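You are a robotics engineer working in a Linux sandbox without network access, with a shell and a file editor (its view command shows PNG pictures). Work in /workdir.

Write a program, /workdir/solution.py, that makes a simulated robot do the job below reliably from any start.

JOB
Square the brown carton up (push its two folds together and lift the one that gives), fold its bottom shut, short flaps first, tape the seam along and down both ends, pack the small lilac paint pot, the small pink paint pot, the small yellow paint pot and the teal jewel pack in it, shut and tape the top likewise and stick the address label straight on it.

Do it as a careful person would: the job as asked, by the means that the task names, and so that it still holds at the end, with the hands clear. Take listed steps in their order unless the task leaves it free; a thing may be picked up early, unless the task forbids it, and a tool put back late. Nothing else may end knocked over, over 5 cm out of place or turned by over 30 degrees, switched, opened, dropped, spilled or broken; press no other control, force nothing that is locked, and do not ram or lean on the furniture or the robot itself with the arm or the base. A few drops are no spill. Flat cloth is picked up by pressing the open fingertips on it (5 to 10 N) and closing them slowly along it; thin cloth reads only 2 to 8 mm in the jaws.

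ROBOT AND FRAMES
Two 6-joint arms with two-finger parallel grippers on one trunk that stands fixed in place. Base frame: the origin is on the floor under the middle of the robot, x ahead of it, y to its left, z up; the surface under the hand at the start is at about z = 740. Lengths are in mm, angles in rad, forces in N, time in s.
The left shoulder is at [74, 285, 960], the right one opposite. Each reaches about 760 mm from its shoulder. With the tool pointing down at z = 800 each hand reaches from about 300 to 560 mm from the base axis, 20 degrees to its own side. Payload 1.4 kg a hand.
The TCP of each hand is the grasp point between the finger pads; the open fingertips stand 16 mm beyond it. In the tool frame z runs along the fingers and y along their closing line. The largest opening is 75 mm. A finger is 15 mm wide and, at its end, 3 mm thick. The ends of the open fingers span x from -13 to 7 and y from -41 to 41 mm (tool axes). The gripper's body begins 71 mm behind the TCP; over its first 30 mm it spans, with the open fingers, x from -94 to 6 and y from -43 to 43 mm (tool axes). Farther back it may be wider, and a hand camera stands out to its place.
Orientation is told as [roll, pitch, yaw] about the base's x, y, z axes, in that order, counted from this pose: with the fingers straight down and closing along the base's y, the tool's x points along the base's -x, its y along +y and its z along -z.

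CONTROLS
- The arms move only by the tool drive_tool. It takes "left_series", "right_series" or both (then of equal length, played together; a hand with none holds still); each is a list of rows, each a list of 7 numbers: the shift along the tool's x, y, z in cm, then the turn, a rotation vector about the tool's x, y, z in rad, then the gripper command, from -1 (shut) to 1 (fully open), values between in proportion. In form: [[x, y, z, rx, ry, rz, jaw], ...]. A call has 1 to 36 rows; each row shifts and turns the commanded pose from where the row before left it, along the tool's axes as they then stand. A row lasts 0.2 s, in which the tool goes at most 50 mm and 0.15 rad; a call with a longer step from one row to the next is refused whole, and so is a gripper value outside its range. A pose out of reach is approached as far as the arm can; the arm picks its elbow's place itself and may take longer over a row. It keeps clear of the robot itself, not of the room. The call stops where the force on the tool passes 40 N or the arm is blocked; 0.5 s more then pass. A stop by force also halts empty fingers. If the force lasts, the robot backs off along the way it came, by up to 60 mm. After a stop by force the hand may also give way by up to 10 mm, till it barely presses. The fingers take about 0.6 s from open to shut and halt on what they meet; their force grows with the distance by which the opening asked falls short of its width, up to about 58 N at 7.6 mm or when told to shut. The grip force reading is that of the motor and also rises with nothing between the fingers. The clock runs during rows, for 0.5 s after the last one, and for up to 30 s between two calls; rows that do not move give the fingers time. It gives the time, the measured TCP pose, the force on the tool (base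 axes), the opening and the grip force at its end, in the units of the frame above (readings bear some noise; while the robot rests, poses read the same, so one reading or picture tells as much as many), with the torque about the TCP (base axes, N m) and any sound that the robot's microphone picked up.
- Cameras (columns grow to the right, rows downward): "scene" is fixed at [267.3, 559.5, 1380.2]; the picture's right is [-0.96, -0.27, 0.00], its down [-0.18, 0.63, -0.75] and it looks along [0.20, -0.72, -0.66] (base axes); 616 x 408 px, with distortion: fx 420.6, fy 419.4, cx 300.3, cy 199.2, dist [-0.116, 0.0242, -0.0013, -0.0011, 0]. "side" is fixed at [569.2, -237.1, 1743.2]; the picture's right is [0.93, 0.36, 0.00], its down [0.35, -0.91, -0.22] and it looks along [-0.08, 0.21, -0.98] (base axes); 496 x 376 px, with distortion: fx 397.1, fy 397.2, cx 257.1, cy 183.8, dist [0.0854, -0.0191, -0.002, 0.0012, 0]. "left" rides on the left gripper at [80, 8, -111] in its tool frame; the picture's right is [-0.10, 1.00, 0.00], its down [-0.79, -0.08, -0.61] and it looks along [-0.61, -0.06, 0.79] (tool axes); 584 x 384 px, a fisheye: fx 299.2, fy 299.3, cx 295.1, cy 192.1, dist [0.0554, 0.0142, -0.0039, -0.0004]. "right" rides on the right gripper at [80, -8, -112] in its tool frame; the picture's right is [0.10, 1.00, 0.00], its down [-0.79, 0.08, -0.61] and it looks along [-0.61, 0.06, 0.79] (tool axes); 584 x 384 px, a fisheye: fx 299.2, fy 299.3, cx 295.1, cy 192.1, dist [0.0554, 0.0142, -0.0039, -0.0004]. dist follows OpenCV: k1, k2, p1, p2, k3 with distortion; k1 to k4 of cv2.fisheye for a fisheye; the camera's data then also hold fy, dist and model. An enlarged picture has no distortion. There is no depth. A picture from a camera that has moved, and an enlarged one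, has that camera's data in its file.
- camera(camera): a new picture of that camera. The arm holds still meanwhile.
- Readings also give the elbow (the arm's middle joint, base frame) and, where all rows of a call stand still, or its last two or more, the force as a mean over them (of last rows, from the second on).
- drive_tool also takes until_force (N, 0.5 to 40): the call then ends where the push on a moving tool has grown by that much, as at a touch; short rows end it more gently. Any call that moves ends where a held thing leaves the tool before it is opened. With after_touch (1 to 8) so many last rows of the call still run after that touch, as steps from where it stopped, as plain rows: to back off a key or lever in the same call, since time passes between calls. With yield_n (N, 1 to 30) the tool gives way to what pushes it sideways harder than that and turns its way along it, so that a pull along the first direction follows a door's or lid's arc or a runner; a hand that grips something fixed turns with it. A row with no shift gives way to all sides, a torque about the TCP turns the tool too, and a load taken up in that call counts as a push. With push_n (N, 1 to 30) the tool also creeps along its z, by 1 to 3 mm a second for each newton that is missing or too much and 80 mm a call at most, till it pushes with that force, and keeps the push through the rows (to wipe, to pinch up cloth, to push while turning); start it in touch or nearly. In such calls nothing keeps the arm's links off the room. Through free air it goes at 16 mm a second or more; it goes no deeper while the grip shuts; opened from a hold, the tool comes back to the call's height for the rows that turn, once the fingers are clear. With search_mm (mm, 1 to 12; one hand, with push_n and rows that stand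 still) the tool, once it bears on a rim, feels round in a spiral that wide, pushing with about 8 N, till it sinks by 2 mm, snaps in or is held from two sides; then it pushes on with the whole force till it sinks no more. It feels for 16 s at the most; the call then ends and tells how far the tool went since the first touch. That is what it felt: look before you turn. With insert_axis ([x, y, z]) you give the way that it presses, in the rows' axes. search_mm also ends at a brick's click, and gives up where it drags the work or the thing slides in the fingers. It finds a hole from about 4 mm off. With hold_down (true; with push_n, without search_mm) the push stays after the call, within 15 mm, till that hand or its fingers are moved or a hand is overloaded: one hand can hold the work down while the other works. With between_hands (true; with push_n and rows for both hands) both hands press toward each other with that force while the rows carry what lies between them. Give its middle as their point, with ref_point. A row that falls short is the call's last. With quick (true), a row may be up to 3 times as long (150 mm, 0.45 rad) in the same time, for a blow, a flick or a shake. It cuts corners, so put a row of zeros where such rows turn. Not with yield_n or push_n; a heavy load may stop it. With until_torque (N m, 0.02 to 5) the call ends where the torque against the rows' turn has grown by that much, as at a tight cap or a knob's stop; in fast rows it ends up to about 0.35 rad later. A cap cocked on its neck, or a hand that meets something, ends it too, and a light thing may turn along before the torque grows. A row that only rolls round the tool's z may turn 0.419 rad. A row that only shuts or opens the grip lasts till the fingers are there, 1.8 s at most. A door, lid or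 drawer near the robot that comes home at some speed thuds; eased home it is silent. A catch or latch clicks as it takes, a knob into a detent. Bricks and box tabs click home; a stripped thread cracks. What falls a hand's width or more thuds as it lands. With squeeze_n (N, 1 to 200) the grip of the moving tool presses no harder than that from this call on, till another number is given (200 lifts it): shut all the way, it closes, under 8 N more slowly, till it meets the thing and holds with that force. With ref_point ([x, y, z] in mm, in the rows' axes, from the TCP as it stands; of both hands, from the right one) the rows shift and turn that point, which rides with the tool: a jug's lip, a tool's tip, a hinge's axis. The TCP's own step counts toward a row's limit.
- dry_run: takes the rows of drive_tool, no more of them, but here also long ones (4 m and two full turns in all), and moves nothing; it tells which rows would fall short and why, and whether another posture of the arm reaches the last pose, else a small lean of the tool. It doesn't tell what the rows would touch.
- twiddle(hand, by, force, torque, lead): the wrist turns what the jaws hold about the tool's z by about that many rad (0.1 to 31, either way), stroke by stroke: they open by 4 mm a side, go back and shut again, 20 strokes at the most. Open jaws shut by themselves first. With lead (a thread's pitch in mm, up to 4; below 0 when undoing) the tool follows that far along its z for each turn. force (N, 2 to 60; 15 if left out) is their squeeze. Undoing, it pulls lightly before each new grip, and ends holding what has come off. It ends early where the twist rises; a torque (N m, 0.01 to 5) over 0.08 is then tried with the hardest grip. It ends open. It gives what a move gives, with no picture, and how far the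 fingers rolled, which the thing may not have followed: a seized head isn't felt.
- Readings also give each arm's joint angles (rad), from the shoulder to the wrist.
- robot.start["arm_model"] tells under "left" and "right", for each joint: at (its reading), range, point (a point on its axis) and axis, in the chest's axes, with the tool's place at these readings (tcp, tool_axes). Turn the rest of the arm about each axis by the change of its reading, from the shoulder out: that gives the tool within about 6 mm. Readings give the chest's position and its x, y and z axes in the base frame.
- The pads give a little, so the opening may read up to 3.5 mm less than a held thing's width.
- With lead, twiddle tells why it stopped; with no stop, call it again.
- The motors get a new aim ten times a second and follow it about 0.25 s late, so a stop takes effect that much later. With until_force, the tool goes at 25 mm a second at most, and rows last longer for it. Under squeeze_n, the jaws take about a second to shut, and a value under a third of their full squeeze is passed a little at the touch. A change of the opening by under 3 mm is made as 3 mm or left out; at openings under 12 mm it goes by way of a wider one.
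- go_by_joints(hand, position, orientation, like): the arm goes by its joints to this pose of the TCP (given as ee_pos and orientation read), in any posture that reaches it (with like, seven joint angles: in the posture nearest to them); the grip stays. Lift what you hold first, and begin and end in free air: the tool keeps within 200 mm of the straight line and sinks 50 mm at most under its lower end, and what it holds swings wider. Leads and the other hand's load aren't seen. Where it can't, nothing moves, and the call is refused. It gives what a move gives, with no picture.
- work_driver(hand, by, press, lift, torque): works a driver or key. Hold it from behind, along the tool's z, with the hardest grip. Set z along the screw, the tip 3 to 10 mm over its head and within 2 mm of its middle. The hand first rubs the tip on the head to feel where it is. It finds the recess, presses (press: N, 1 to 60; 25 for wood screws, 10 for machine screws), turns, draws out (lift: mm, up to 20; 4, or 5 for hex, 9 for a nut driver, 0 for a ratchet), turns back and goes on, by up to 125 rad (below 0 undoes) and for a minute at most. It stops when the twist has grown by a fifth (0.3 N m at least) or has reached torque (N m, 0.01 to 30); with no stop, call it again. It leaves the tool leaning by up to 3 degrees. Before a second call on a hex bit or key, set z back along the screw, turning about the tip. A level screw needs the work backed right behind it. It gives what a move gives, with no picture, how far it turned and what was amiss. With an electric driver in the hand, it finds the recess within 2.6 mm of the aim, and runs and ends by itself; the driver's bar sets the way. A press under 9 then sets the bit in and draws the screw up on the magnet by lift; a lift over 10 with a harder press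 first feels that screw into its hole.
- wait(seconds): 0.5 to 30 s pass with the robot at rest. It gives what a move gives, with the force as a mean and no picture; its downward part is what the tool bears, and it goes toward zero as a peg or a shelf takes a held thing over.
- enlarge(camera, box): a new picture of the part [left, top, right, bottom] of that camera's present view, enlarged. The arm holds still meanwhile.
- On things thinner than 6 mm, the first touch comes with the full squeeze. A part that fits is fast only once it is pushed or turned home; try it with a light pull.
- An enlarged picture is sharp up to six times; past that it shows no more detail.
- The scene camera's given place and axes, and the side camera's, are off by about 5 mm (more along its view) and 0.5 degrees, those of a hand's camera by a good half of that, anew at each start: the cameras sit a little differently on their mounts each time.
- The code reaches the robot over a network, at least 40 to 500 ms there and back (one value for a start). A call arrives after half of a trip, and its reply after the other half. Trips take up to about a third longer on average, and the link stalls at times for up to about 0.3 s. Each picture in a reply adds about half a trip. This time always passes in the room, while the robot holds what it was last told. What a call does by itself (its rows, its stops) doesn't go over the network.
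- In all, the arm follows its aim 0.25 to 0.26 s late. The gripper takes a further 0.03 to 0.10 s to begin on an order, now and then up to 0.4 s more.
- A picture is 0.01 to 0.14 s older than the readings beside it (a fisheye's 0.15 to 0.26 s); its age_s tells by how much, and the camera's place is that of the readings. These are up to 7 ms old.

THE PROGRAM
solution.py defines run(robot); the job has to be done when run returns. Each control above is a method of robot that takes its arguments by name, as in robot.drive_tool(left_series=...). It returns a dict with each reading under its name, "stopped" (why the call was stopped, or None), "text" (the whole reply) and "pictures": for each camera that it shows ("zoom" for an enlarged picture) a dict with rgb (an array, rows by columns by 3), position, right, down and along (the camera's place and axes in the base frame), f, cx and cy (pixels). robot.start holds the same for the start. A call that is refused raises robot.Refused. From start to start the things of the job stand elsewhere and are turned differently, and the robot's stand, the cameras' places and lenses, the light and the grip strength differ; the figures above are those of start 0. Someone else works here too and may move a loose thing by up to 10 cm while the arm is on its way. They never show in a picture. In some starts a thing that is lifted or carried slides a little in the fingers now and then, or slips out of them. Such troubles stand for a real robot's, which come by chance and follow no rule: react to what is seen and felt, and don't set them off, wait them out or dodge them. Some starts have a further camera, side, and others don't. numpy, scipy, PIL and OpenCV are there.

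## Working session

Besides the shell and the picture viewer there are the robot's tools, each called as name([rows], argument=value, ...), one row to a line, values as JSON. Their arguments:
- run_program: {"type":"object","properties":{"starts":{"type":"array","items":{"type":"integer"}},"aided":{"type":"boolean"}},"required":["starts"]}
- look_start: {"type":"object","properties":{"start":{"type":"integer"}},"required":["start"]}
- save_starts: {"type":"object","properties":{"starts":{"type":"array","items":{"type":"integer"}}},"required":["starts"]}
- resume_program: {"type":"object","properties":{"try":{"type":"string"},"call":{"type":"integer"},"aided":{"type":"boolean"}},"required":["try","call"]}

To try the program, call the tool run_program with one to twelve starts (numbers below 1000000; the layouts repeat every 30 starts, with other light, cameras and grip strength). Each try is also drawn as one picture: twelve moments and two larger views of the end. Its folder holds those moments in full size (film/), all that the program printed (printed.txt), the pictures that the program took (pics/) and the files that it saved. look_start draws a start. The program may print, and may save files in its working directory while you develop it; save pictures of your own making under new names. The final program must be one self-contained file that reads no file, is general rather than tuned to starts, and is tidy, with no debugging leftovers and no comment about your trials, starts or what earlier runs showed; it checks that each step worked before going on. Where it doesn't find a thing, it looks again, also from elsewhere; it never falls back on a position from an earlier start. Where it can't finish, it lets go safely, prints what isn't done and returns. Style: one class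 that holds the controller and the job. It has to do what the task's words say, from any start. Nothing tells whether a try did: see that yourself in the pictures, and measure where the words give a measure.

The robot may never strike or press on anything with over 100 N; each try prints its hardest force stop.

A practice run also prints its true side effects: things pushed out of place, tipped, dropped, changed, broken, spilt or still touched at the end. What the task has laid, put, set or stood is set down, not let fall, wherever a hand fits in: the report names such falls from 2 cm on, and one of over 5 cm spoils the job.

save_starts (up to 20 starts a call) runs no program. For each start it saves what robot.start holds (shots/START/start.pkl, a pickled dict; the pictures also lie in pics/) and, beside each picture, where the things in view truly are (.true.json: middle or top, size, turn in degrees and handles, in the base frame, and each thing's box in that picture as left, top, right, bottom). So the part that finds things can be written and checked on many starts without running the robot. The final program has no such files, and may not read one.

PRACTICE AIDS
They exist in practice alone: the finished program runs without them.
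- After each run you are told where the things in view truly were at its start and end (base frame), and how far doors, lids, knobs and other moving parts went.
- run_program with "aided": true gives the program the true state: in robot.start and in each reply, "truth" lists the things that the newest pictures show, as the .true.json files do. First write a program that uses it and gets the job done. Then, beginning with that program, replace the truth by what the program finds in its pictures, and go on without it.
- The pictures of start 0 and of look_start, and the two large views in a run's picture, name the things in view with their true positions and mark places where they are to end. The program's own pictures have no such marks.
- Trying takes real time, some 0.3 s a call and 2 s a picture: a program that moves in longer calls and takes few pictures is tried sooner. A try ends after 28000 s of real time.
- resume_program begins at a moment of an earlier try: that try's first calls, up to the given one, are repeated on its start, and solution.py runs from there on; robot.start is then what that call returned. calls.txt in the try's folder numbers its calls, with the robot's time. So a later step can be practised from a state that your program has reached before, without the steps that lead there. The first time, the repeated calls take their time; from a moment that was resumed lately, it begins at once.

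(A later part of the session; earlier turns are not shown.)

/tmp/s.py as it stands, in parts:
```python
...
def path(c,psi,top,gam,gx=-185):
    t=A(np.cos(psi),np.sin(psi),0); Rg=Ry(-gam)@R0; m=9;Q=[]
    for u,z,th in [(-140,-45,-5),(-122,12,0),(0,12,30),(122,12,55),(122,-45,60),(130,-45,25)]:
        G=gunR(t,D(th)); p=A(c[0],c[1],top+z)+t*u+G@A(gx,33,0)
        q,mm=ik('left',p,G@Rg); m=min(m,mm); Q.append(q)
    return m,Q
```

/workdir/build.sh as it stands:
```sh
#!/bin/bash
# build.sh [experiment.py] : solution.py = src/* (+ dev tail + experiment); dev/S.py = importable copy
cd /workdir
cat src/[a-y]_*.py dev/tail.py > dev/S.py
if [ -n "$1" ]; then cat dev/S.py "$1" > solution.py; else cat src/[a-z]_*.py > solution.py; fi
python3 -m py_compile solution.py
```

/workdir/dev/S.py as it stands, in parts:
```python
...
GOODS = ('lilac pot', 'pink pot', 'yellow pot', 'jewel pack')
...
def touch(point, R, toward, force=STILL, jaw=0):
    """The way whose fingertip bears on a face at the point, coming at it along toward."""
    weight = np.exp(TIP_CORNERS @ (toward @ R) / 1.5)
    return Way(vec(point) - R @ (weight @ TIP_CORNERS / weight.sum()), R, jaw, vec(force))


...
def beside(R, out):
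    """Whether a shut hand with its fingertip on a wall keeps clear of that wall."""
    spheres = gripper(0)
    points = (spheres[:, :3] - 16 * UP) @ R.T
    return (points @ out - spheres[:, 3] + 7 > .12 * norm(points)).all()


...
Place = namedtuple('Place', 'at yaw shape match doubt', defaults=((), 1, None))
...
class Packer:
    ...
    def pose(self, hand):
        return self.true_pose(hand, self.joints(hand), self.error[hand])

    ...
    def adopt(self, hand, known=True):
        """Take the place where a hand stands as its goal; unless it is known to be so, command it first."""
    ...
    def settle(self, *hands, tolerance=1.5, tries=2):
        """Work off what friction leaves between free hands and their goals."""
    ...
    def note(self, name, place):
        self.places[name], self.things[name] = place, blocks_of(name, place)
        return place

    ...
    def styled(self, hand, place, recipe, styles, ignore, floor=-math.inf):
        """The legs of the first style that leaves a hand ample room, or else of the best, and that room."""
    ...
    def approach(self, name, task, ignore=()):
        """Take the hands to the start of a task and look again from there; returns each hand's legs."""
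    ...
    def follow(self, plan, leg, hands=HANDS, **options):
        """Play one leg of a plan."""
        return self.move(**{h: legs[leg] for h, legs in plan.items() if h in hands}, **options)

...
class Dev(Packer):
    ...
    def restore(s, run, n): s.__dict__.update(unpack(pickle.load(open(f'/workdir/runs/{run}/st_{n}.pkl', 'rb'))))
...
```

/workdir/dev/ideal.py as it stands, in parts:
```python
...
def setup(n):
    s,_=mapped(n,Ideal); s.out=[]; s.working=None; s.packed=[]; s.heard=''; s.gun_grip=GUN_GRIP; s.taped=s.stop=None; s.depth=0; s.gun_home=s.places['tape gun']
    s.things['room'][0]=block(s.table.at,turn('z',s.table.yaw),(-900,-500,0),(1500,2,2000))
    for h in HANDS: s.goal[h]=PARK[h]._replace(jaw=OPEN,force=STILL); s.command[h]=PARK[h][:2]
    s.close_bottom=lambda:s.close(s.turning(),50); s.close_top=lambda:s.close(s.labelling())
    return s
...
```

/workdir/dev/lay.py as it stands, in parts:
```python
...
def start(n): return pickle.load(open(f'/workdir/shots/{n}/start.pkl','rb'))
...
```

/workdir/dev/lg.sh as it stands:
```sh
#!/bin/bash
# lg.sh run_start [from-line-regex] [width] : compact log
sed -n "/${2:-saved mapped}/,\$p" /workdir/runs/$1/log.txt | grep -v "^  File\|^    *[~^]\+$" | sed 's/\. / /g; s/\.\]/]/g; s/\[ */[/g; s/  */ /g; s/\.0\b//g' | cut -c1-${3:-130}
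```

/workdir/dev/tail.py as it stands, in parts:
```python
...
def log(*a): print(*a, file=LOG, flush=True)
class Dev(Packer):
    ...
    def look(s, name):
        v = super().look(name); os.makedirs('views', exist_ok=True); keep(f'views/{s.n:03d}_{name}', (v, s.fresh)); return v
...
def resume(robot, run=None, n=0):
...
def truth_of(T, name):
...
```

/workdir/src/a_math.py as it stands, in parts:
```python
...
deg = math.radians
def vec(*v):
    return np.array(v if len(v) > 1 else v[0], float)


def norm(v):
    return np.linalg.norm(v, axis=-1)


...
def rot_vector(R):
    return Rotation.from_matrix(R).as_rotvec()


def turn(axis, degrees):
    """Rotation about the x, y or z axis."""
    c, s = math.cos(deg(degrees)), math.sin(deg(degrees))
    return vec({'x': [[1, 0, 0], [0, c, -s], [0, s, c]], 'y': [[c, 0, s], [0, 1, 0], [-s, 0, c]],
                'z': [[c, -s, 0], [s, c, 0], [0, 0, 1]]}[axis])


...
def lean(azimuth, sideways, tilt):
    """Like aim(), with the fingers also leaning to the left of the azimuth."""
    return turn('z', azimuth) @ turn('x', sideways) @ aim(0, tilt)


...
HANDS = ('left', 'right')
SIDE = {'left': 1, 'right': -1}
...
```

View /workdir/v/a.png

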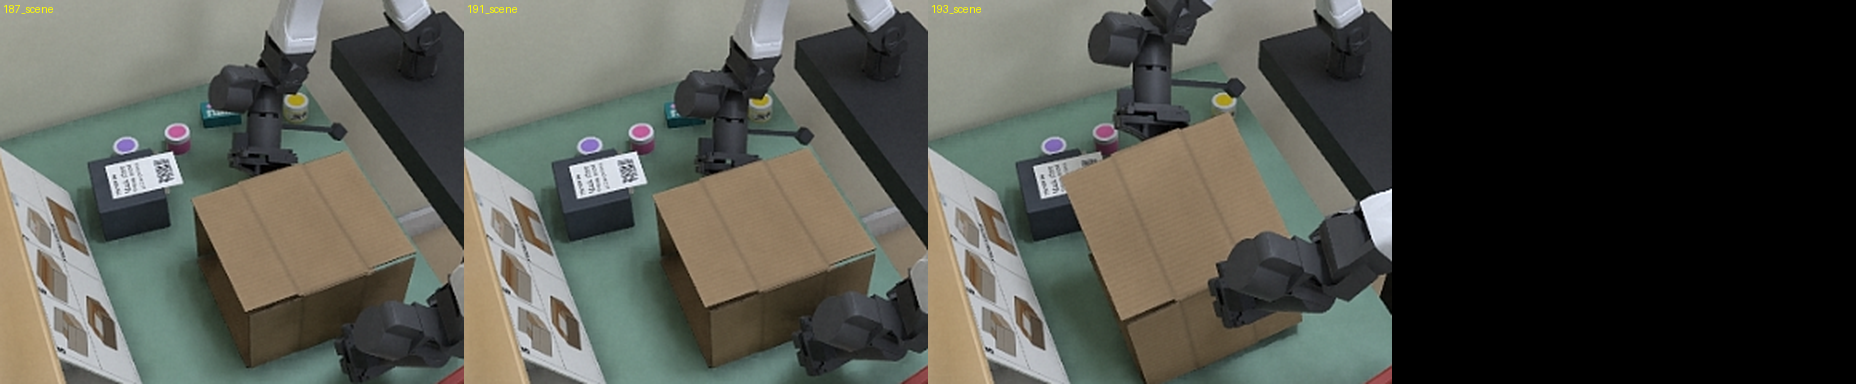

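```bash
cd /workdir; for r in 096_start{39,40,18,38,63,19} 093_start{2,4}; do echo -n "$r: "; dev/lg.sh $r 'saved find' 200 | sed -n '/> tip_up/,$p' | sed '/leg 4/{n;q}' | grep -A1 'leg [1234]' | grep T: | sed 's/#[0-9]* T://' | tr '\n' '|' | cut -c1-260; echo; done; cd v; cat > tip1.py <<'E'
import sys; sys.path.insert(0,'../dev')
from ideal import *
C=[('096_start39',407,-33,90),('096_start40',455,39,117),('096_start18',437,-51,109),('096_start38',410,6,98),('093_start2',401,-67,110),('096_start63',434,-25,92),('096_start36',413,94,91),('096_start14',417,101,105),('096_start19',404,8,95),('093_start4',412,98,111),('093_start0',405,35,86),('096_start16',448,4,80)]
for run,x,y,yaw in C:
    s=setup(0); s.restore(run,30)
    for g in GOODS: s.things.pop(g)
    s.note('blank',Place(vec(x,y,0),yaw,(93,)))
    o=run
    for h in HANDS:
        st=[(-90+d,t) for t in (20,30,10,0,40,-10) for d in (0,-6,6,-12,12,-19,19)]
        out=vec(SIDE[h],0,0); st=[q for q in st for R in [lean(q[0],-42*SIDE[h],q[1])] if out@R[:,0]<-.17 and beside(R,out)]
        legs,v=s.styled(h,s.places['blank'],s.tipping,st,('blank','table',*HANDS))
        R=turn('z',yaw).T@legs[2][0].R; q=[q for q in st if np.allclose(lean(q[0],-42*SIDE[h],q[1]),R)]
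        o+=f' {h[0]} {q} v{v:.0f} n{(out@R).round(2).tolist()}'
    print(o)
E
OMP_NUM_THREADS=1 python3 tip1.py; grep -n "def lean" -A6 ../src/a_math.py;  grep -n "def aim" -A5 ../src/a_math.py
```

```text
096_start39:  None 0| None 0| bw=123 lw=56 rw=56 ([430, 19, 869], -86) 24| bw=104 lw=75 rw=75 None 0|

096_start40:  None 0| bw=102 lw=77 rw=77 None 0| bw=124 lw=55 rw=55 ([452, 103, 872], -63) None| bw=100 lw=79 rw=79 None 0|

096_start18:  None 0| bw=99 lw=80 rw=80 None 0| bw=120 lw=59 rw=59 ([457, 12, 879], -73) None| bw=108 lw=71 rw=71 None None|

096_start38:  None None| None None| bw=108 lw=72 rw=72 None None| bw=108 lw=72 rw=72 None None|

096_start63:  None 0| None 0| ([531, -28, 914], -90) 88| ([530, -27, 911], -90) 90|

096_start19:  None None| None None| ([502, 16, 914], -84) 87| ft=1 ([501, 16, 911], -85) 90|

093_start2:  ([365, -77, 818], -69) 0| bw=94 lw=86 rw=86 ([367, -78, 818], -69) 0| bw=126 lw=54 rw=54 ([411, -1, 876], -70) 25| bw=107 lw=73 rw=73 None 0|

093_start4:  None None| None None| bw=95 lw=84 rw=84 ([500, 133, 914], -69) 88| bw=95 lw=84 rw=84 ([499, 133, 911], -69) None|

096_start39 l [(-90, 20)] v20 n[-0.23, 0.74, -0.63] r [(-90, 20)] v53 n[-0.23, -0.74, -0.63]
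096_start40 l [(-90, 20)] v30 n[-0.23, 0.74, -0.63] r [(-102, 20)] v17 n[-0.42, -0.73, -0.54]
096_start18 l [(-90, 20)] v25 n[-0.23, 0.74, -0.63] r [(-90, 20)] v34 n[-0.23, -0.74, -0.63]
096_start38 l [(-90, 20)] v43 n[-0.23, 0.74, -0.63] r [(-90, 20)] v45 n[-0.23, -0.74, -0.63]
093_start2 l [(-84, 10)] v11 n[-0.22, 0.74, -0.64] r [(-90, 20)] v46 n[-0.23, -0.74, -0.63]
096_start63 l [(-90, 20)] v25 n[-0.23, 0.74, -0.63] r [(-90, 20)] v53 n[-0.23, -0.74, -0.63]
096_start36 l [(-90, 20)] v37 n[-0.23, 0.74, -0.63] r [(-90, 20)] v53 n[-0.23, -0.74, -0.63]
096_start14 l [(-84, 10)] v14 n[-0.22, 0.74, -0.64] r [(-90, 20)] v53 n[-0.23, -0.74, -0.63]
096_start19 l [(-90, 20)] v43 n[-0.23, 0.74, -0.63] r [(-90, 20)] v53 n[-0.23, -0.74, -0.63]
093_start4 l [(-84, 10)] v19 n[-0.22, 0.74, -0.64] r [(-90, 20)] v53 n[-0.23, -0.74, -0.63]
093_start0 l [(-90, 20)] v23 n[-0.23, 0.74, -0.63] r [(-90, 20)] v53 n[-0.23, -0.74, -0.63]
096_start16 l [(-90, 20)] v27 n[-0.23, 0.74, -0.63] r [(-90, 20)] v53 n[-0.23, -0.74, -0.63]
74:def lean(azimuth, sideways, tilt):
75-    """Like aim(), with the fingers also leaning to the left of the azimuth."""
76-    return turn('z', azimuth) @ turn('x', sideways) @ aim(0, tilt)
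77-
78-
79-# ---------------------------------------------------------------- the arms
80-
69:def aim(azimuth, tilt, roll=0):
70-    """Tool axes with the fingers tilted from straight down toward the azimuth."""
71-    return turn('z', azimuth) @ turn('y', -tilt) @ FINGERS_DOWN @ turn('z', roll)
72-
73-
74-def lean(azimuth, sideways, tilt):
```

```bash
cd /workdir; cat >> dev/tail.py <<'E'
def midway(robot, run, n, **places):
    "resume at any moment from the state saved at call n, with things re-measured from the truth"
    s = resume(robot, run, n); s.depth = 0; s.verbose = False
    for h in HANDS: s.goal[h] = s.goal[h]._replace(jaw=robot.start[h + '_width']); s.adopt(h, False)
    for c in s.fixed: s.look(c)
    for g in GOODS:
        t = truth_of(s.T, g)
        if t and g in s.things and norm((t[0] - s.places[g].at)[:2]) > 15: s.note(g, Place(t[0] * (1, 1, 0), t[1]))
    for name, p in places.items(): s.note(name, p)
    return s
E
cat > x/t1.py <<'E'
def run(robot):
    s = midway(robot, '096_start18', 30, blank=Place(vec(439, -53, 0), 109, (94,)))
    for bias, ln, F in ((10, 42, 3.5), (10, 42, 5), (0, 52, 5), (0, 42, 3.5), (0, 42, 5)):
        def tipping(hand, azimuth, tilt):
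            side, opening = SIDE[hand], max(s.places['blank'].shape[0], 80)
            R, inward = lean(azimuth, -ln * side, tilt), vec(-side, 0, 0)
            def pinch(y, z, gap=0, force=F):
                return touch((side * (113.5 + gap) - 25 / math.tan(deg(opening)), y, z + bias * (hand == 'right')), R, inward, force * inward)
            return ([pinch(37, 860, 55, 0)], [pinch(37, 772, 22, 0), pinch(37, 768, 12, 0)], [pinch(37, 768)], [pinch(37, 800)], [pinch(37, 768)], [pinch(37, 768, 0, 0), pinch(37, 772, 22, 0)])
        log('TRIAL', bias, ln, F)
        plan = s.approach('blank', {h: (tipping, [(-90, 20)]) for h in HANDS})
        s.follow(plan, 1, step=15); s.settle(*HANDS)
        for leg in (2, 3, 4, 5):
            s.follow(plan, leg, step=4 if leg == 2 else 9, hold=2); s.look('scene')
            log('    ', leg, [(n.split()[2], t['now']) for n, t in s.fresh.items() if n.endswith('wall') and 'now' in t][:1], [np.degrees(rot_vector(s.pose(h)[1] @ s.goal[h].R.T)).round() for h in HANDS])
E
./build.sh x/t1.py
```

```text
(no output)
```

resume_program(try="096_start18", call=165, aided=true)

```text
start 18: the program ran to its end; ended at 493 s after 88 calls; force stops 0; side effects: none; picture: runs/097_start18/film.png
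truly, at the start (base frame, mm): brown carton middle [509.0, -22.0, 742.0], turned -100.0 degrees; small lilac paint pot middle [370.0, -329.0, 759.0], turned 95.0 degrees; brown carton inside top [465.0, -15.0, 818.0], turned -100.0 degrees; small pink paint pot middle [297.0, -229.0, 759.0], turned -137.0 degrees; small yellow paint pot middle [472.0, -331.0, 759.0], turned 10.0 degrees; teal jewel pack middle [389.0, -432.0, 753.0], turned 148.0 degrees; address label middle [496.0, -452.0, 815.0], turned -97.0 degrees; brown carton front bottom flap middle [421.0, -7.0, 742.0], turned to 0.0 degrees (shut 90.0, open 0.0); brown carton left bottom flap middle [431.0, 27.0, 748.0], turned to 0.0 degrees (shut 90.0, open 0.0); brown carton back bottom flap middle [396.0, -155.0, 751.0], turned to 0.0 degrees (shut 90.0, open 0.0); brown carton right bottom flap middle [394.0, -190.0, 744.0], turned to -0.0 degrees (shut 90.0, open 0.0); label feeder middle [522.0, -455.0, 777.0], turned -97.0 degrees; brown carton left wall middle [515.0, 12.0, 748.0], turned to 2.0 degrees (shut 90.0, open 0.0); brown carton right wall middle [477.0, -205.0, 744.0], turned to 2.0 degrees (shut 90.0, open 0.0); brown carton back wall middle [483.0, -170.0, 751.0], turned to 178.0 degrees (shut 90.0, open 0.0); red tape gun middle [481.0, 215.0, 769.0], turned 8.0 degrees
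truly, at the end (base frame, mm): brown carton middle [436.0, -43.0, 742.0], turned -66.0 degrees; small lilac paint pot middle [305.0, -500.0, 759.0], turned 121.0 degrees; small pink paint pot middle [297.0, -229.0, 759.0], turned -137.0 degrees; small yellow paint pot middle [302.0, -361.0, 759.0], turned -2.0 degrees; teal jewel pack middle [389.0, -432.0, 753.0], turned 148.0 degrees; address label middle [496.0, -452.0, 815.0], turned -97.0 degrees; brown carton right bottom flap middle [408.0, -190.0, 817.0], turned to 0.0 degrees (shut 90.0, open 0.0); brown carton right wall middle [486.0, -156.0, 818.0], turned to 81.4 degrees (shut 90.0, open 0.0); brown carton left wall middle [396.0, 49.0, 818.0], turned to 81.4 degrees (shut 90.0, open 0.0); brown carton left bottom flap middle [318.0, 14.0, 818.0], turned to -0.0 degrees (shut 90.0, open 0.0); brown carton right top flap middle [564.0, -122.0, 817.0], turned to -0.0 degrees (shut 90.0, open 0.0); brown carton left top flap middle [473.0, 83.0, 818.0], turned to -0.0 degrees (shut 90.0, open 0.0); brown carton front bottom flap middle [355.0, -79.0, 742.0], turned to 0.1 degrees (shut 90.0, open 0.0); brown carton back wall middle [445.0, -64.0, 894.0], turned to 98.6 degrees (shut 90.0, open 0.0); brown carton back bottom flap middle [364.0, -100.0, 894.0], turned to 0.0 degrees (shut 90.0, open 0.0); brown carton front top flap middle [518.0, -8.0, 742.0], turned to 0.3 degrees (shut 90.0, open 0.0)
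truly, parts that move: brown carton front bottom flap turns from 90 (shut) to 0 (open) degrees: 0 at the start, 0 to 0.1 on the way, 0.1 at the end; brown carton left bottom flap turns from 90 (shut) to 0 (open) degrees: 0 at the start, 0 to 0 on the way, -0 at the end; brown carton back bottom flap turns from 90 (shut) to 0 (open) degrees: 0 at the start, 0 to 0 on the way, 0 at the end; brown carton right bottom flap turns from 90 (shut) to 0 (open) degrees: -0 at the start, -0 to -0 on the way, 0 at the end; brown carton left wall turns from 90 (shut) to 0 (open) degrees: 2 at the start, 2 to 135 on the way, 81.4 at the end; brown carton right wall turns from 90 (shut) to 0 (open) degrees: 2 at the start, 2 to 135 on the way, 81.4 at the end; brown carton back wall turns from 90 (shut) to 0 (open) degrees: 178 at the start, 45 to 178 on the way, 98.6 at the end; brown carton back top flap turns from 90 (shut) to 0 (open) degrees: 0 at the start, 0 to 0 on the way, 0 at the end
```

```bash
cd /workdir; dev/lg.sh 097_start18 '.' 150 | grep -v 'T:\|leg [145]' | sed 's/ w0//g; s/array//g'
```

```text
TRIAL 10 42 3.5
#40 saw blank (437 -51 109°) [94] m0.86 err [-2.6 1.9] 0.5°
#44 leg 2 l err [3 1 2] F [-5 8 4] r err [-2 -3 -4] F [5 -6 -1] 
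 2 [('left', 92.6)] [([0., -0., 0]), ([0., 1., -1])]
#46 leg 3 l err [2 1 -4] F [-2 5 -4] r err [-3 -2 -3] F [2 -4 -2] 
 3 [('left', 92.6)] [([0., -0., 1]), ([-0., 1., -1])]
 4 [('right', 93.2)] [([1., 0., 0]), ([-1., 1., -0])]
 5 [('right', 92.8)] [([0., 1., 0]), ([-0., -0., -0])]
TRIAL 10 42 5
#57 saw blank (436 -51 110°) [94] m0.87 err [-2.8 0.6] -0.6°
#61 leg 2 l err [1 2 2] F [-6 10 5] r err [-3 -2 -2] F [6 -8 -0] 
 2 [('right', 93)] [([-0., -0., 0]), ([0., 1., -0])]
#63 leg 3 l err [-1 1 -3] F [-1 6 -4] r err [-1 -1 -5] F [0 -5 -3] 
 3 [('left', 93.1)] [([0., 0., 0]), ([-0., 1., -0])]
 4 [('left', 98.1)] [([0., 1., 0]), ([-0., -0., -0])]
 5 [('right', 92.8)] [([0., 1., 0]), ([-1., -0., -0])]
TRIAL 0 52 5
#74 saw blank (436 -52 111°) [94] m0.89 err [-3.6 1.1] -0.7°
#78 leg 2 l err [-1 1 -1] F [-4 8 4] r err [-2 -2 -3] F [6 -10 -2] 
 2 [('left', 91.5)] [([0., 0., -0]), ([1., 0., -0])]
#80 leg 3 l err [-3 4 -5] F [1 4 -5] r err [-7 -0 -4] F [1 -5 -3] 
 3 [('left', 91.5)] [([1., 0., 0]), ([1., 2., 0])]
 4 [('right', 93.6)] [([1., 1., 0]), ([1., -0., -0])]
 5 [('right', 92.7)] [([1., 1., -0]), ([1., -0., 0])]
TRIAL 0 42 3.5
#91 saw blank (435 -49 112°) [94] m0.89 err [-2.6 1 ] -0.5°
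#94 leg 2 l err [1 2 1] F [-3 6 3] r err [-2 -2 -2] F [4 -6 -0] 
 2 [('left', 92.1)] [([-0., -0., 0]), ([0., 0., -1])]
#96 leg 3 l err [1 3 -3] F [-3 4 -4] r err [-3 -1 -5] F [1 -5 -3] 
 3 [('left', 88.6)] [([0., -0., 1]), ([-0., 1., -0])]
 4 [('left', 88.4)] [([1., 1., 0]), ([-1., 1., -0])]
 5 [('right', 88.4)] [([0., 1., 0]), ([-1., -0., 0])]
TRIAL 0 42 5
#107 saw blank (433 -48 112°) [90] m0.86 err [-2.8 -0.7] -0.1°
#111 leg 2 l err [1 1 3] F [-5 9 7] r err [-4 -4 0] F [5 -8 1] 
 2 [('left', 85.2)] [([-0., -0., 0]), ([-0., 1., -0])]
#113 leg 3 l err [-1 1 -4] F [-2 6 -4] r err [1 -0 -4] F [3 -6 -3] 
 3 [('left', 84.9)] [([0., 0., 0]), ([-0., 0., 0])]
 4 [('left', 81.5)] [([0., 1., 0]), ([-1., -0., -0])]
 5 [('right', 81.4)] [([0., 1., 0]), ([-1., -0., -0])]
```

```bash
cd /workdir && wc -l src/*.py && cat build.sh && cat dev/tail.py && cat x/e2.py && cat x/t1.py
```

```text
   273 src/a_math.py
    76 src/b_const.py
   300 src/b_see.py
   284 src/c_motion.py
   190 src/d_calib.py
   143 src/e_find.py
   118 src/f_plan.py
   183 src/g_goods.py
   156 src/h_erect.py
   140 src/i_fold.py
   302 src/j_tape.py
   112 src/k_pack.py
    79 src/l_label.py
    53 src/m_job.py
     4 src/z_run.py
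  2413 total
#!/bin/bash
# build.sh [experiment.py] : solution.py = src/* (+ dev tail + experiment); dev/S.py = importable copy
cd /workdir
cat src/[a-y]_*.py dev/tail.py > dev/S.py
if [ -n "$1" ]; then cat dev/S.py "$1" > solution.py; else cat src/[a-z]_*.py > solution.py; fi
python3 -m py_compile solution.py


# ================================================================ DEV ONLY
import pickle, re, sys, os, time, traceback
np.set_printoptions(precision=1, suppress=True, linewidth=170)
LOG = open('log.txt', 'a')
def log(*a): print(*a, file=LOG, flush=True)
class Dev(Packer):
    n = 0; T = {}; verbose = False
    def call(s, control, **k):
        r = super().call(control, **k); s.n += 1
        s.T = dict(s.T, **{t['name']: t for t in r.get('truth', [])}); s.fresh = {t['name']: t for t in r.get('truth', [])}
        if 'left_ee_pos' in r:
            notes = [l for l in r['text'].split('\n') if l.strip() and not re.match(r'(t:|left_|right_|chest|left joints|right joints|pictures|hardest|stops so)', l)]
            if (notes or r['stopped']) and not (len(notes) == 1 and 'rip' in notes[0]): log(f'#{s.n} note:', repr(r['stopped']), *notes)
        return r
    def move(s, left=None, right=None, **k):
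        st = super().move(left, right, **k)
        if s.verbose: s.report(*[h for h, w in zip(HANDS, (left, right)) if w is not None])
        return st
    def look(s, name):
        v = super().look(name); os.makedirs('views', exist_ok=True); keep(f'views/{s.n:03d}_{name}', (v, s.fresh)); return v
    def report(s, *hands):
        for h in hands:
            p, R = s.pose(h); log(f'#{s.n}', h[0], 'at', p, 'err', p - s.goal[h].p, 'rot', np.degrees(rot_vector(R @ s.goal[h].R.T)), 'F', vec(s.reply.get(h + '_mean force', s.reply[h + '_ft_force'])), 'w', s.width(h))
    def save(s, name=''):
        d = {k: v for k, v in s.__dict__.items() if k not in ('robot', 'reply', 'spy', 'move')}
        pickle.dump(pack(d), open(f'st_{s.n}.pkl', 'wb')); log('== saved', name, 'at call', s.n, 't', s.reply['t'])
    def restore(s, run, n): s.__dict__.update(unpack(pickle.load(open(f'/workdir/runs/{run}/st_{n}.pkl', 'rb'))))
    def bl(s, *a):
        T = getattr(s, 'fresh', {}); o = ''
        for n, t in sorted(T.items(), key=lambda x: x[0].split()[::-1]):
            if 'now' in t and abs(t['now']) > 1.5 and not (n.endswith('wall') and abs(t['now'] - 90) < 3): o += ' ' + ''.join(w[0] for w in n.split()[2:]).rstrip('f') + '=%d' % t['now']
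        t = T.get('brown carton inside'); c = T.get('brown carton')
        log(f'#{s.n}', *a, 'T:', o, t and (t['top'], t['yaw']), c and c.get('tilt'))
def pack(x):
    if isinstance(x, tuple) and hasattr(x, '_fields'): return ('__nt__', type(x).__name__, [pack(v) for v in x])
    if isinstance(x, dict): return {k: pack(v) for k, v in x.items()}
    if isinstance(x, (list, tuple)): return type(x)(pack(v) for v in x)
    return x
def unpack(x):
    if isinstance(x, tuple) and len(x) == 3 and isinstance(x[0], str) and x[0] == '__nt__': return globals()[x[1]](*[unpack(v) for v in x[2]])
    if isinstance(x, dict): return {k: unpack(v) for k, v in x.items()}
    if isinstance(x, (list, tuple)): return type(x)(unpack(v) for v in x)
    return x
def keep(name, x): pickle.dump(pack(x), open(name + '.pkl', 'wb'))
def fetch(f): return unpack(pickle.load(open(f, 'rb')))
def resume(robot, run=None, n=0):
    s = Dev.__new__(Dev); s.robot = robot; s.reply = robot.start
    s.contact = dict.fromkeys(HANDS, 10 * UP); s.cargo = dict.fromkeys(HANDS); s.things = {}
    if run: s.restore(run, n); return s
    shots, s.mount, s.T, s.fixed = fetch('/workdir/runs/040_start24/shots.pkl'); s.error, s.clear = fetch('/workdir/v/err24.pkl')
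    s.command, s.bias, s.load, s.n = {}, {}, dict.fromkeys(HANDS), n; s.goal = {h: Way(jaw=robot.start[h + '_width']) for h in HANDS}
    for h in HANDS:
        s.call('go_by_joints', hand=h, position=s.reply[h + '_ee_pos'], orientation=s.reply[h + '_orientation'])
    for h in HANDS: s.adopt(h)
    return s
def zoom(s, name, P, w=80):
    v = s.__dict__.setdefault('fx', {}).get(name) if name in s.fixed else None
    if v is None: v = s.fx[name] = s.look(name)
    hh, ww = v.rgb.shape[:2]; u, t = project(v, P); u = np.clip(u, w, ww - w); t = np.clip(t, w * hh / ww, hh - w * hh / ww)
    return s.call('enlarge', camera=name, box=[int(u - w), int(t - w * hh / ww), int(u + w), int(t + w * hh / ww)])['pictures']['zoom']
def boxT(s):
    t = s.T.get('brown carton inside'); return vec(t['top']), t['yaw']
def marg(h, ways): return min(inverse(h, w[0], w[1])[1] for w in ways)
def peek(s, hand, P, d, az, tilt, roll=0):
    "hand pose whose camera has P a little above its picture centre, d away"
    R = aim(az, tilt, roll); o, A = s.mount[hand]
    return Way(vec(P) - R @ (A @ unit(vec(0, -.3, 1))) * d - R @ o, R, OPEN)
def ortho(v, o, G, x0, x1, y0, y1, z, k=.5):
    "plane z of frame (o,G); x to the right, y up; ticks every 10/50"
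    im = lookup(v.rgb, project(v, grid(o + G @ vec(x0, y1, z), G[:, 0] * k, -G[:, 1] * k, (x1 - x0) / k, (y1 - y0) / k)), cv2.INTER_CUBIC).copy()
    for x in range(-(-x0 // 10) * 10, x1, 10):
        for y in range(-(-y0 // 10) * 10, y1, 10):
            cv2.circle(im, (int((x - x0) / k), int((y1 - y) / k)), 1 if x % 50 == 0 and y % 50 == 0 else 0, (255, 255, 0), -1)
        if x % 50 == 0: cv2.putText(im, str(x), (int((x - x0) / k) - 8, 10), 0, .33, (255, 255, 255))
    for y in range(-(-y0 // 50) * 50, y1, 50): cv2.putText(im, str(y), (0, int((y1 - y) / k) + 3), 0, .33, (255, 255, 255))
    return im
def show(ims, cols=2, name='a'):
    h, w = max(i.shape[0] for i in ims), max(i.shape[1] for i in ims); W = np.zeros((h * -(-len(ims) // cols), w * cols, 3), np.uint8)
    for k, i in enumerate(ims): W[k // cols * h:k // cols * h + i.shape[0], k % cols * w:k % cols * w + i.shape[1]] = i if i.ndim == 3 else i[..., None]
    cv2.imwrite(f'/workdir/v/{name}.png', W[:, :, ::-1])
def truth_of(T, name):
    try:
        if name == 'tape gun':
            t = T['red tape gun']; return vec(t['centre']) + turn('z', t['yaw']) @ vec(141.5, -50, 0), t['yaw']
        if name == 'label': t = T['address label']; return vec(t['centre']), t['yaw'] + 90
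        if name == 'blank': t = T['brown carton']; return vec(t['centre']), t['yaw'] + 180
        if name == 'carton': t = T['brown carton inside']; return vec(t['top']), t['yaw']
        t = [v for k, v in T.items() if k.endswith(name.replace(' pot', ' paint pot'))][0]; return vec(t['centre']), t['yaw']
    except Exception: return None
def brief(a):
    if isinstance(a, Place): return '(%.0f %.0f %.0f°)' % (*a.at[:2], a.yaw)
    if isinstance(a, (float, np.floating)): return '%.0f' % a
    return str(a) if isinstance(a, (str, int)) else None
def traced(name):
    f = getattr(Packer, name)
    def g(s, *a, **k):
        s.depth = getattr(s, 'depth', 0) + 1; log(f'#{s.n} t{s.reply["t"]:.0f}', '>' * s.depth, name, *filter(None, map(brief, a)))
        try: r = f(s, *a, **k)
        finally: s.depth -= 1
        if name == 'choose_station': log('    station', brief(r[0]), 'stay' if r[0] is s.places[a[0]] else '' if r[1] is r[0] else 'via ' + brief(r[1]))
        return r
    setattr(Dev, name, g)
def _note(s, name, p):
    if p.doubt is not None and sys._getframe(1).f_code.co_name in ('locate', 'approach', 'seek', 'map_table', 'tell_apart'):
        t = truth_of(getattr(s, 'fresh', {}), name)
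        log(f'#{s.n}   saw', name, brief(p), vec(p.shape).round() if len(p.shape) else '', 'm%.2f' % p.match, *(('err', (p.at - t[0])[:2], '%.1f°' % wrap(p.yaw - t[1], 180) * ('pot' not in name)) if t else ()))
        if name in ('blank', 'carton'): s.bl()
    return Packer.note(s, name, p)
Dev.note = _note
def _follow(s, plan, leg, hands=HANDS, **k):
    st = Packer.follow(s, plan, leg, hands, **k)
    if s.verbose is not None: log(f'#{s.n}   leg', leg, *[f'{h[0]} err {(s.pose(h)[0] - s.goal[h].p).round()} F {vec(s.reply[h + "_ft_force"]).round()} w{s.width(h):.0f}' for h in plan if h in hands], st or '')
    if getattr(s, 'spy', None): s.spy()
    return st
Dev.follow = _follow
for _n in ('choose_station relocate take convey seek inspect slide_blank open_blank tip_up swing_gun grasp_gun bring fold_shorts fold_longs fetch_gun regrip_gun lay_gun tape tape_seam flip pack put_in lower_into withdraw set_down stick_label peel return_gun close').split():
    if hasattr(Packer, _n): traced(_n)
def attempt(s, *steps):
    for step in steps:
        name, *a = step if isinstance(step, tuple) else (step,)
        try: getattr(s, name)(*a); s.depth = 0; s.save(name)
        except Exception as e:
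            log(traceback.format_exc()[-900:]); print('FAILED', name, repr(e)); return False
    return True
def started(robot):
    s = Dev(robot); s.prepare(); s.save('mapped'); return s
def _map(s, shots):
    keep('shots', (shots, s.mount, s.T, s.fixed)); Packer.map_table(s, shots)
Dev.map_table = _map
def again(robot):
    "resume from the newest state saved on this start at this moment"
    import glob
    start = re.search(r'_start(\d+)', os.getcwd()).group(1)
    for f in sorted(glob.glob(f'/workdir/runs/*_start{start}/log.txt'), reverse=True):
        for n, t in re.findall(r'== saved .* at call (\d+) t ([\d.]+)', open(f).read()):
            if -.15 < robot.start['t'] - float(t) < 6:
                s = resume(robot, f.split('/')[-2], int(n)); [s.__dict__.setdefault(k, v) for k, v in dict(gun_rest=None, held=None, label_azimuth=None, taped=None).items()]; s.depth = 0; s.packed = list(s.packed); log('resumed', f, n)
                return s
    raise RuntimeError(f'no state at t {robot.start["t"]}')
def _persist(s, what, step, tries=3):
    def logged():
        try: step()
        except Exception as e:
            log('!! TROUBLE', what, repr(e)[:200], [(f.name, f.lineno) for f in traceback.extract_tb(e.__traceback__) if f.name not in ('g', 'logged', '<lambda>')][-6:]); raise
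    if what in getattr(s, 'done', ()): return True
    if getattr(s, 'stop_after', None) in getattr(s, 'done', ()): return True
    ok = Packer.persist(s, what, logged, tries); s.depth = 0
    if ok and 'clear' not in what: s.done = [*getattr(s, 'done', ()), what]; s.save(what.split()[0] + ' ' + what.split()[-1])
    return ok
Dev.persist = _persist
def _saving(name):
    f = getattr(Dev, name)
    def g(s, *a, **k):
        r = f(s, *a, **k); d = s.depth; s.save(name); s.depth = d; return r
    setattr(Dev, name, g)
for _n in ('fold_shorts', 'fold_longs'): _saving(_n)
STEPS = ['find the things', 'square the carton up', 'shut and tape the bottom', 'turn the carton over', 'pack the goods', 'shut and tape the top', 'stick the label on', 'put the tape gun back']
def carry_on(s, first=None, last=None):
    "first, last: indices into STEPS"
    if first is not None: s.done = STEPS[:first]
    s.stop_after = None if last is None else STEPS[last]; s.work()
def spying(s):
    def spy():
        f = [x.name for x in traceback.extract_stack()]
        if not {'take', 'relocate', 'slide_blank'} & set(f): s.call('camera', camera='side' if 'side' in s.fixed and {'tape_seam', 'put_in'} & set(f) else 'scene'); s.bl()
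    s.spy = spy
def _feel(s):
    Packer.feel_gun(s); t = s.fresh.get('red tape gun'); (p, R), (g, A) = s.pose('left'), s.gun_grip
    log(f'#{s.n}   grip', g, 'turned', np.degrees(rot_vector(A @ aim(180, 0).T)), *(('centre err', (p + R @ A.T @ (vec(-141.5, 50, 769) - g) - vec(t['centre']))) if t else ()))
Dev.feel_gun = _feel
def inside(s):
    t = s.T['brown carton inside']; c, y = vec(t['top']), t['yaw']; Y = s.places['carton'].yaw
    log('   inside', *[f'{n.split()[0]} {((r[0] - c * (1, 1, 0)) @ turn("z", Y + wrap(y - Y, 180))).round()}' + (' %d°' % wrap(r[1] - y, 180)) * ('jewel' in n) for n in s.packed for r in [truth_of(s.T, n)] if r])
def _put(s, *a, f=Dev.put_in):
    f(s, *a)
    if not hasattr(s, 'out'):
        with contextlib.suppress(Exception): inside(s)
        if len(s.packed) != 2: s.save('put')
Dev.put_in = _put
def _roll(s, *stops, **k):
    h = len(s.heard)
    try: return Packer.roll(s, *stops, **k)
    finally:
        A = turn('z', s.seam.yaw).T @ s.pose('left')[1] @ s.gun_grip[1].T
        if s.verbose is not None: log(f'#{s.n}     roll', vec(stops[-1]), 'at', s.roller_at().round(), 'lean %.0f' % math.degrees(math.atan2(-A[0, 0], -A[2, 0])), s.heard[h:].replace('heard: ', ''))
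Dev.roll = _roll
def _seam(s, *a, f=Dev.tape_seam):
    try: f(s, *a)
    except Trouble as e: log('!! tape pass failed:', e); raise
Dev.tape_seam = _seam
def rolling_log(s):
    "log the roller in the true carton's frame after each move of the left hand while it tapes"
    def move(left=None, right=None, **k):
        st = Dev.move(s, left, right, **k); f = [x.name for x in traceback.extract_stack()]
        if left is not None and 'tape_seam' in f and 'approach' not in f and 'travel' not in f:
            if getattr(s, 'zooming', 0): zoom(s, s.zooming, s.pose('left')[0] + s.pose('left')[1] @ s.contact['left'], 50)
            p, R = s.pose('left'); c, yaw = boxT(s); G = turn('z', s.places['carton'].yaw + wrap(yaw - s.places['carton'].yaw, 180)); top = s.places['carton'].shape[0] + 1.7
            A = G.T @ R @ s.gun_grip[1].T
            log(f'#{s.n}     roller', (p + R @ s.contact['left'] - vec(c[0], c[1], top)) @ G, 'lag', s.roller_lag(), 'lean %.0f axis' % math.degrees(math.atan2(-A[0, 0], -A[2, 0])), np.degrees(A[[0, 2], 2]), 'F', (vec(s.reply['left_ft_force']) @ G).round())
        return st
    s.move = move
def midway(robot, run, n, **places):
    "resume at any moment from the state saved at call n, with things re-measured from the truth"
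    s = resume(robot, run, n); s.depth = 0; s.verbose = False
    for h in HANDS: s.goal[h] = s.goal[h]._replace(jaw=robot.start[h + '_width']); s.adopt(h, False)
    for c in s.fixed: s.look(c)
    for g in GOODS:
        t = truth_of(s.T, g)
        if t and g in s.things and norm((t[0] - s.places[g].at)[:2]) > 15: s.note(g, Place(t[0] * (1, 1, 0), t[1]))
    for name, p in places.items(): s.note(name, p)
    return s
def walls_seen(s):
    c = s.places['carton']; G = turn('z', c.yaw); z = c.shape[0] - 25
    for sgn in (-1, 1):
        P = c.at + G @ vec(sgn * 114, 0, z); best = []
        for hand in HANDS:
            for az in range(-120, 121, 15):
                for tilt in (20, 40, 60):
                    for off in (-40, -20, 0, 20, 40):
                        R = aim(az, tilt); o, A = s.mount[hand]; d = R @ A @ unit(vec(math.tan(deg(off)), -.25, 1)); w = Way(P - 250 * d - R @ o, R, OPEN)
                        sc = -sgn * d @ G[:, 0]
                        if sc > .25 and s.solve(hand, w)[1] > .1: best.append((sc, hand, w))
        for sc, hand, w in sorted(best, key=lambda b: -b[0]):
            if s.ease(hand, [w]) > 14:
                s.travel(hold=5, **{hand: w}); s.look(hand); log('wall', sgn, hand, '%.2f' % sc, s.n); s.stand_by(hand); break
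def run(robot):
    s = Dev(robot); spying(s); s.verbose = False; carry_on(s)
    for n in s.fixed: s.look(n)
    if len(s.done) == 8:
        with contextlib.suppress(Exception): walls_seen(s)
def run(robot):
    s = midway(robot, '096_start18', 30, blank=Place(vec(439, -53, 0), 109, (94,)))
    for bias, ln, F in ((10, 42, 3.5), (10, 42, 5), (0, 52, 5), (0, 42, 3.5), (0, 42, 5)):
        def tipping(hand, azimuth, tilt):
            side, opening = SIDE[hand], max(s.places['blank'].shape[0], 80)
            R, inward = lean(azimuth, -ln * side, tilt), vec(-side, 0, 0)
            def pinch(y, z, gap=0, force=F):
                return touch((side * (113.5 + gap) - 25 / math.tan(deg(opening)), y, z + bias * (hand == 'right')), R, inward, force * inward)
            return ([pinch(37, 860, 55, 0)], [pinch(37, 772, 22, 0), pinch(37, 768, 12, 0)], [pinch(37, 768)], [pinch(37, 800)], [pinch(37, 768)], [pinch(37, 768, 0, 0), pinch(37, 772, 22, 0)])
        log('TRIAL', bias, ln, F)
        plan = s.approach('blank', {h: (tipping, [(-90, 20)]) for h in HANDS})
        s.follow(plan, 1, step=15); s.settle(*HANDS)
        for leg in (2, 3, 4, 5):
            s.follow(plan, leg, step=4 if leg == 2 else 9, hold=2); s.look('scene')
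            log('    ', leg, [(n.split()[2], t['now']) for n, t in s.fresh.items() if n.endswith('wall') and 'now' in t][:1], [np.degrees(rot_vector(s.pose(h)[1] @ s.goal[h].R.T)).round() for h in HANDS])
```

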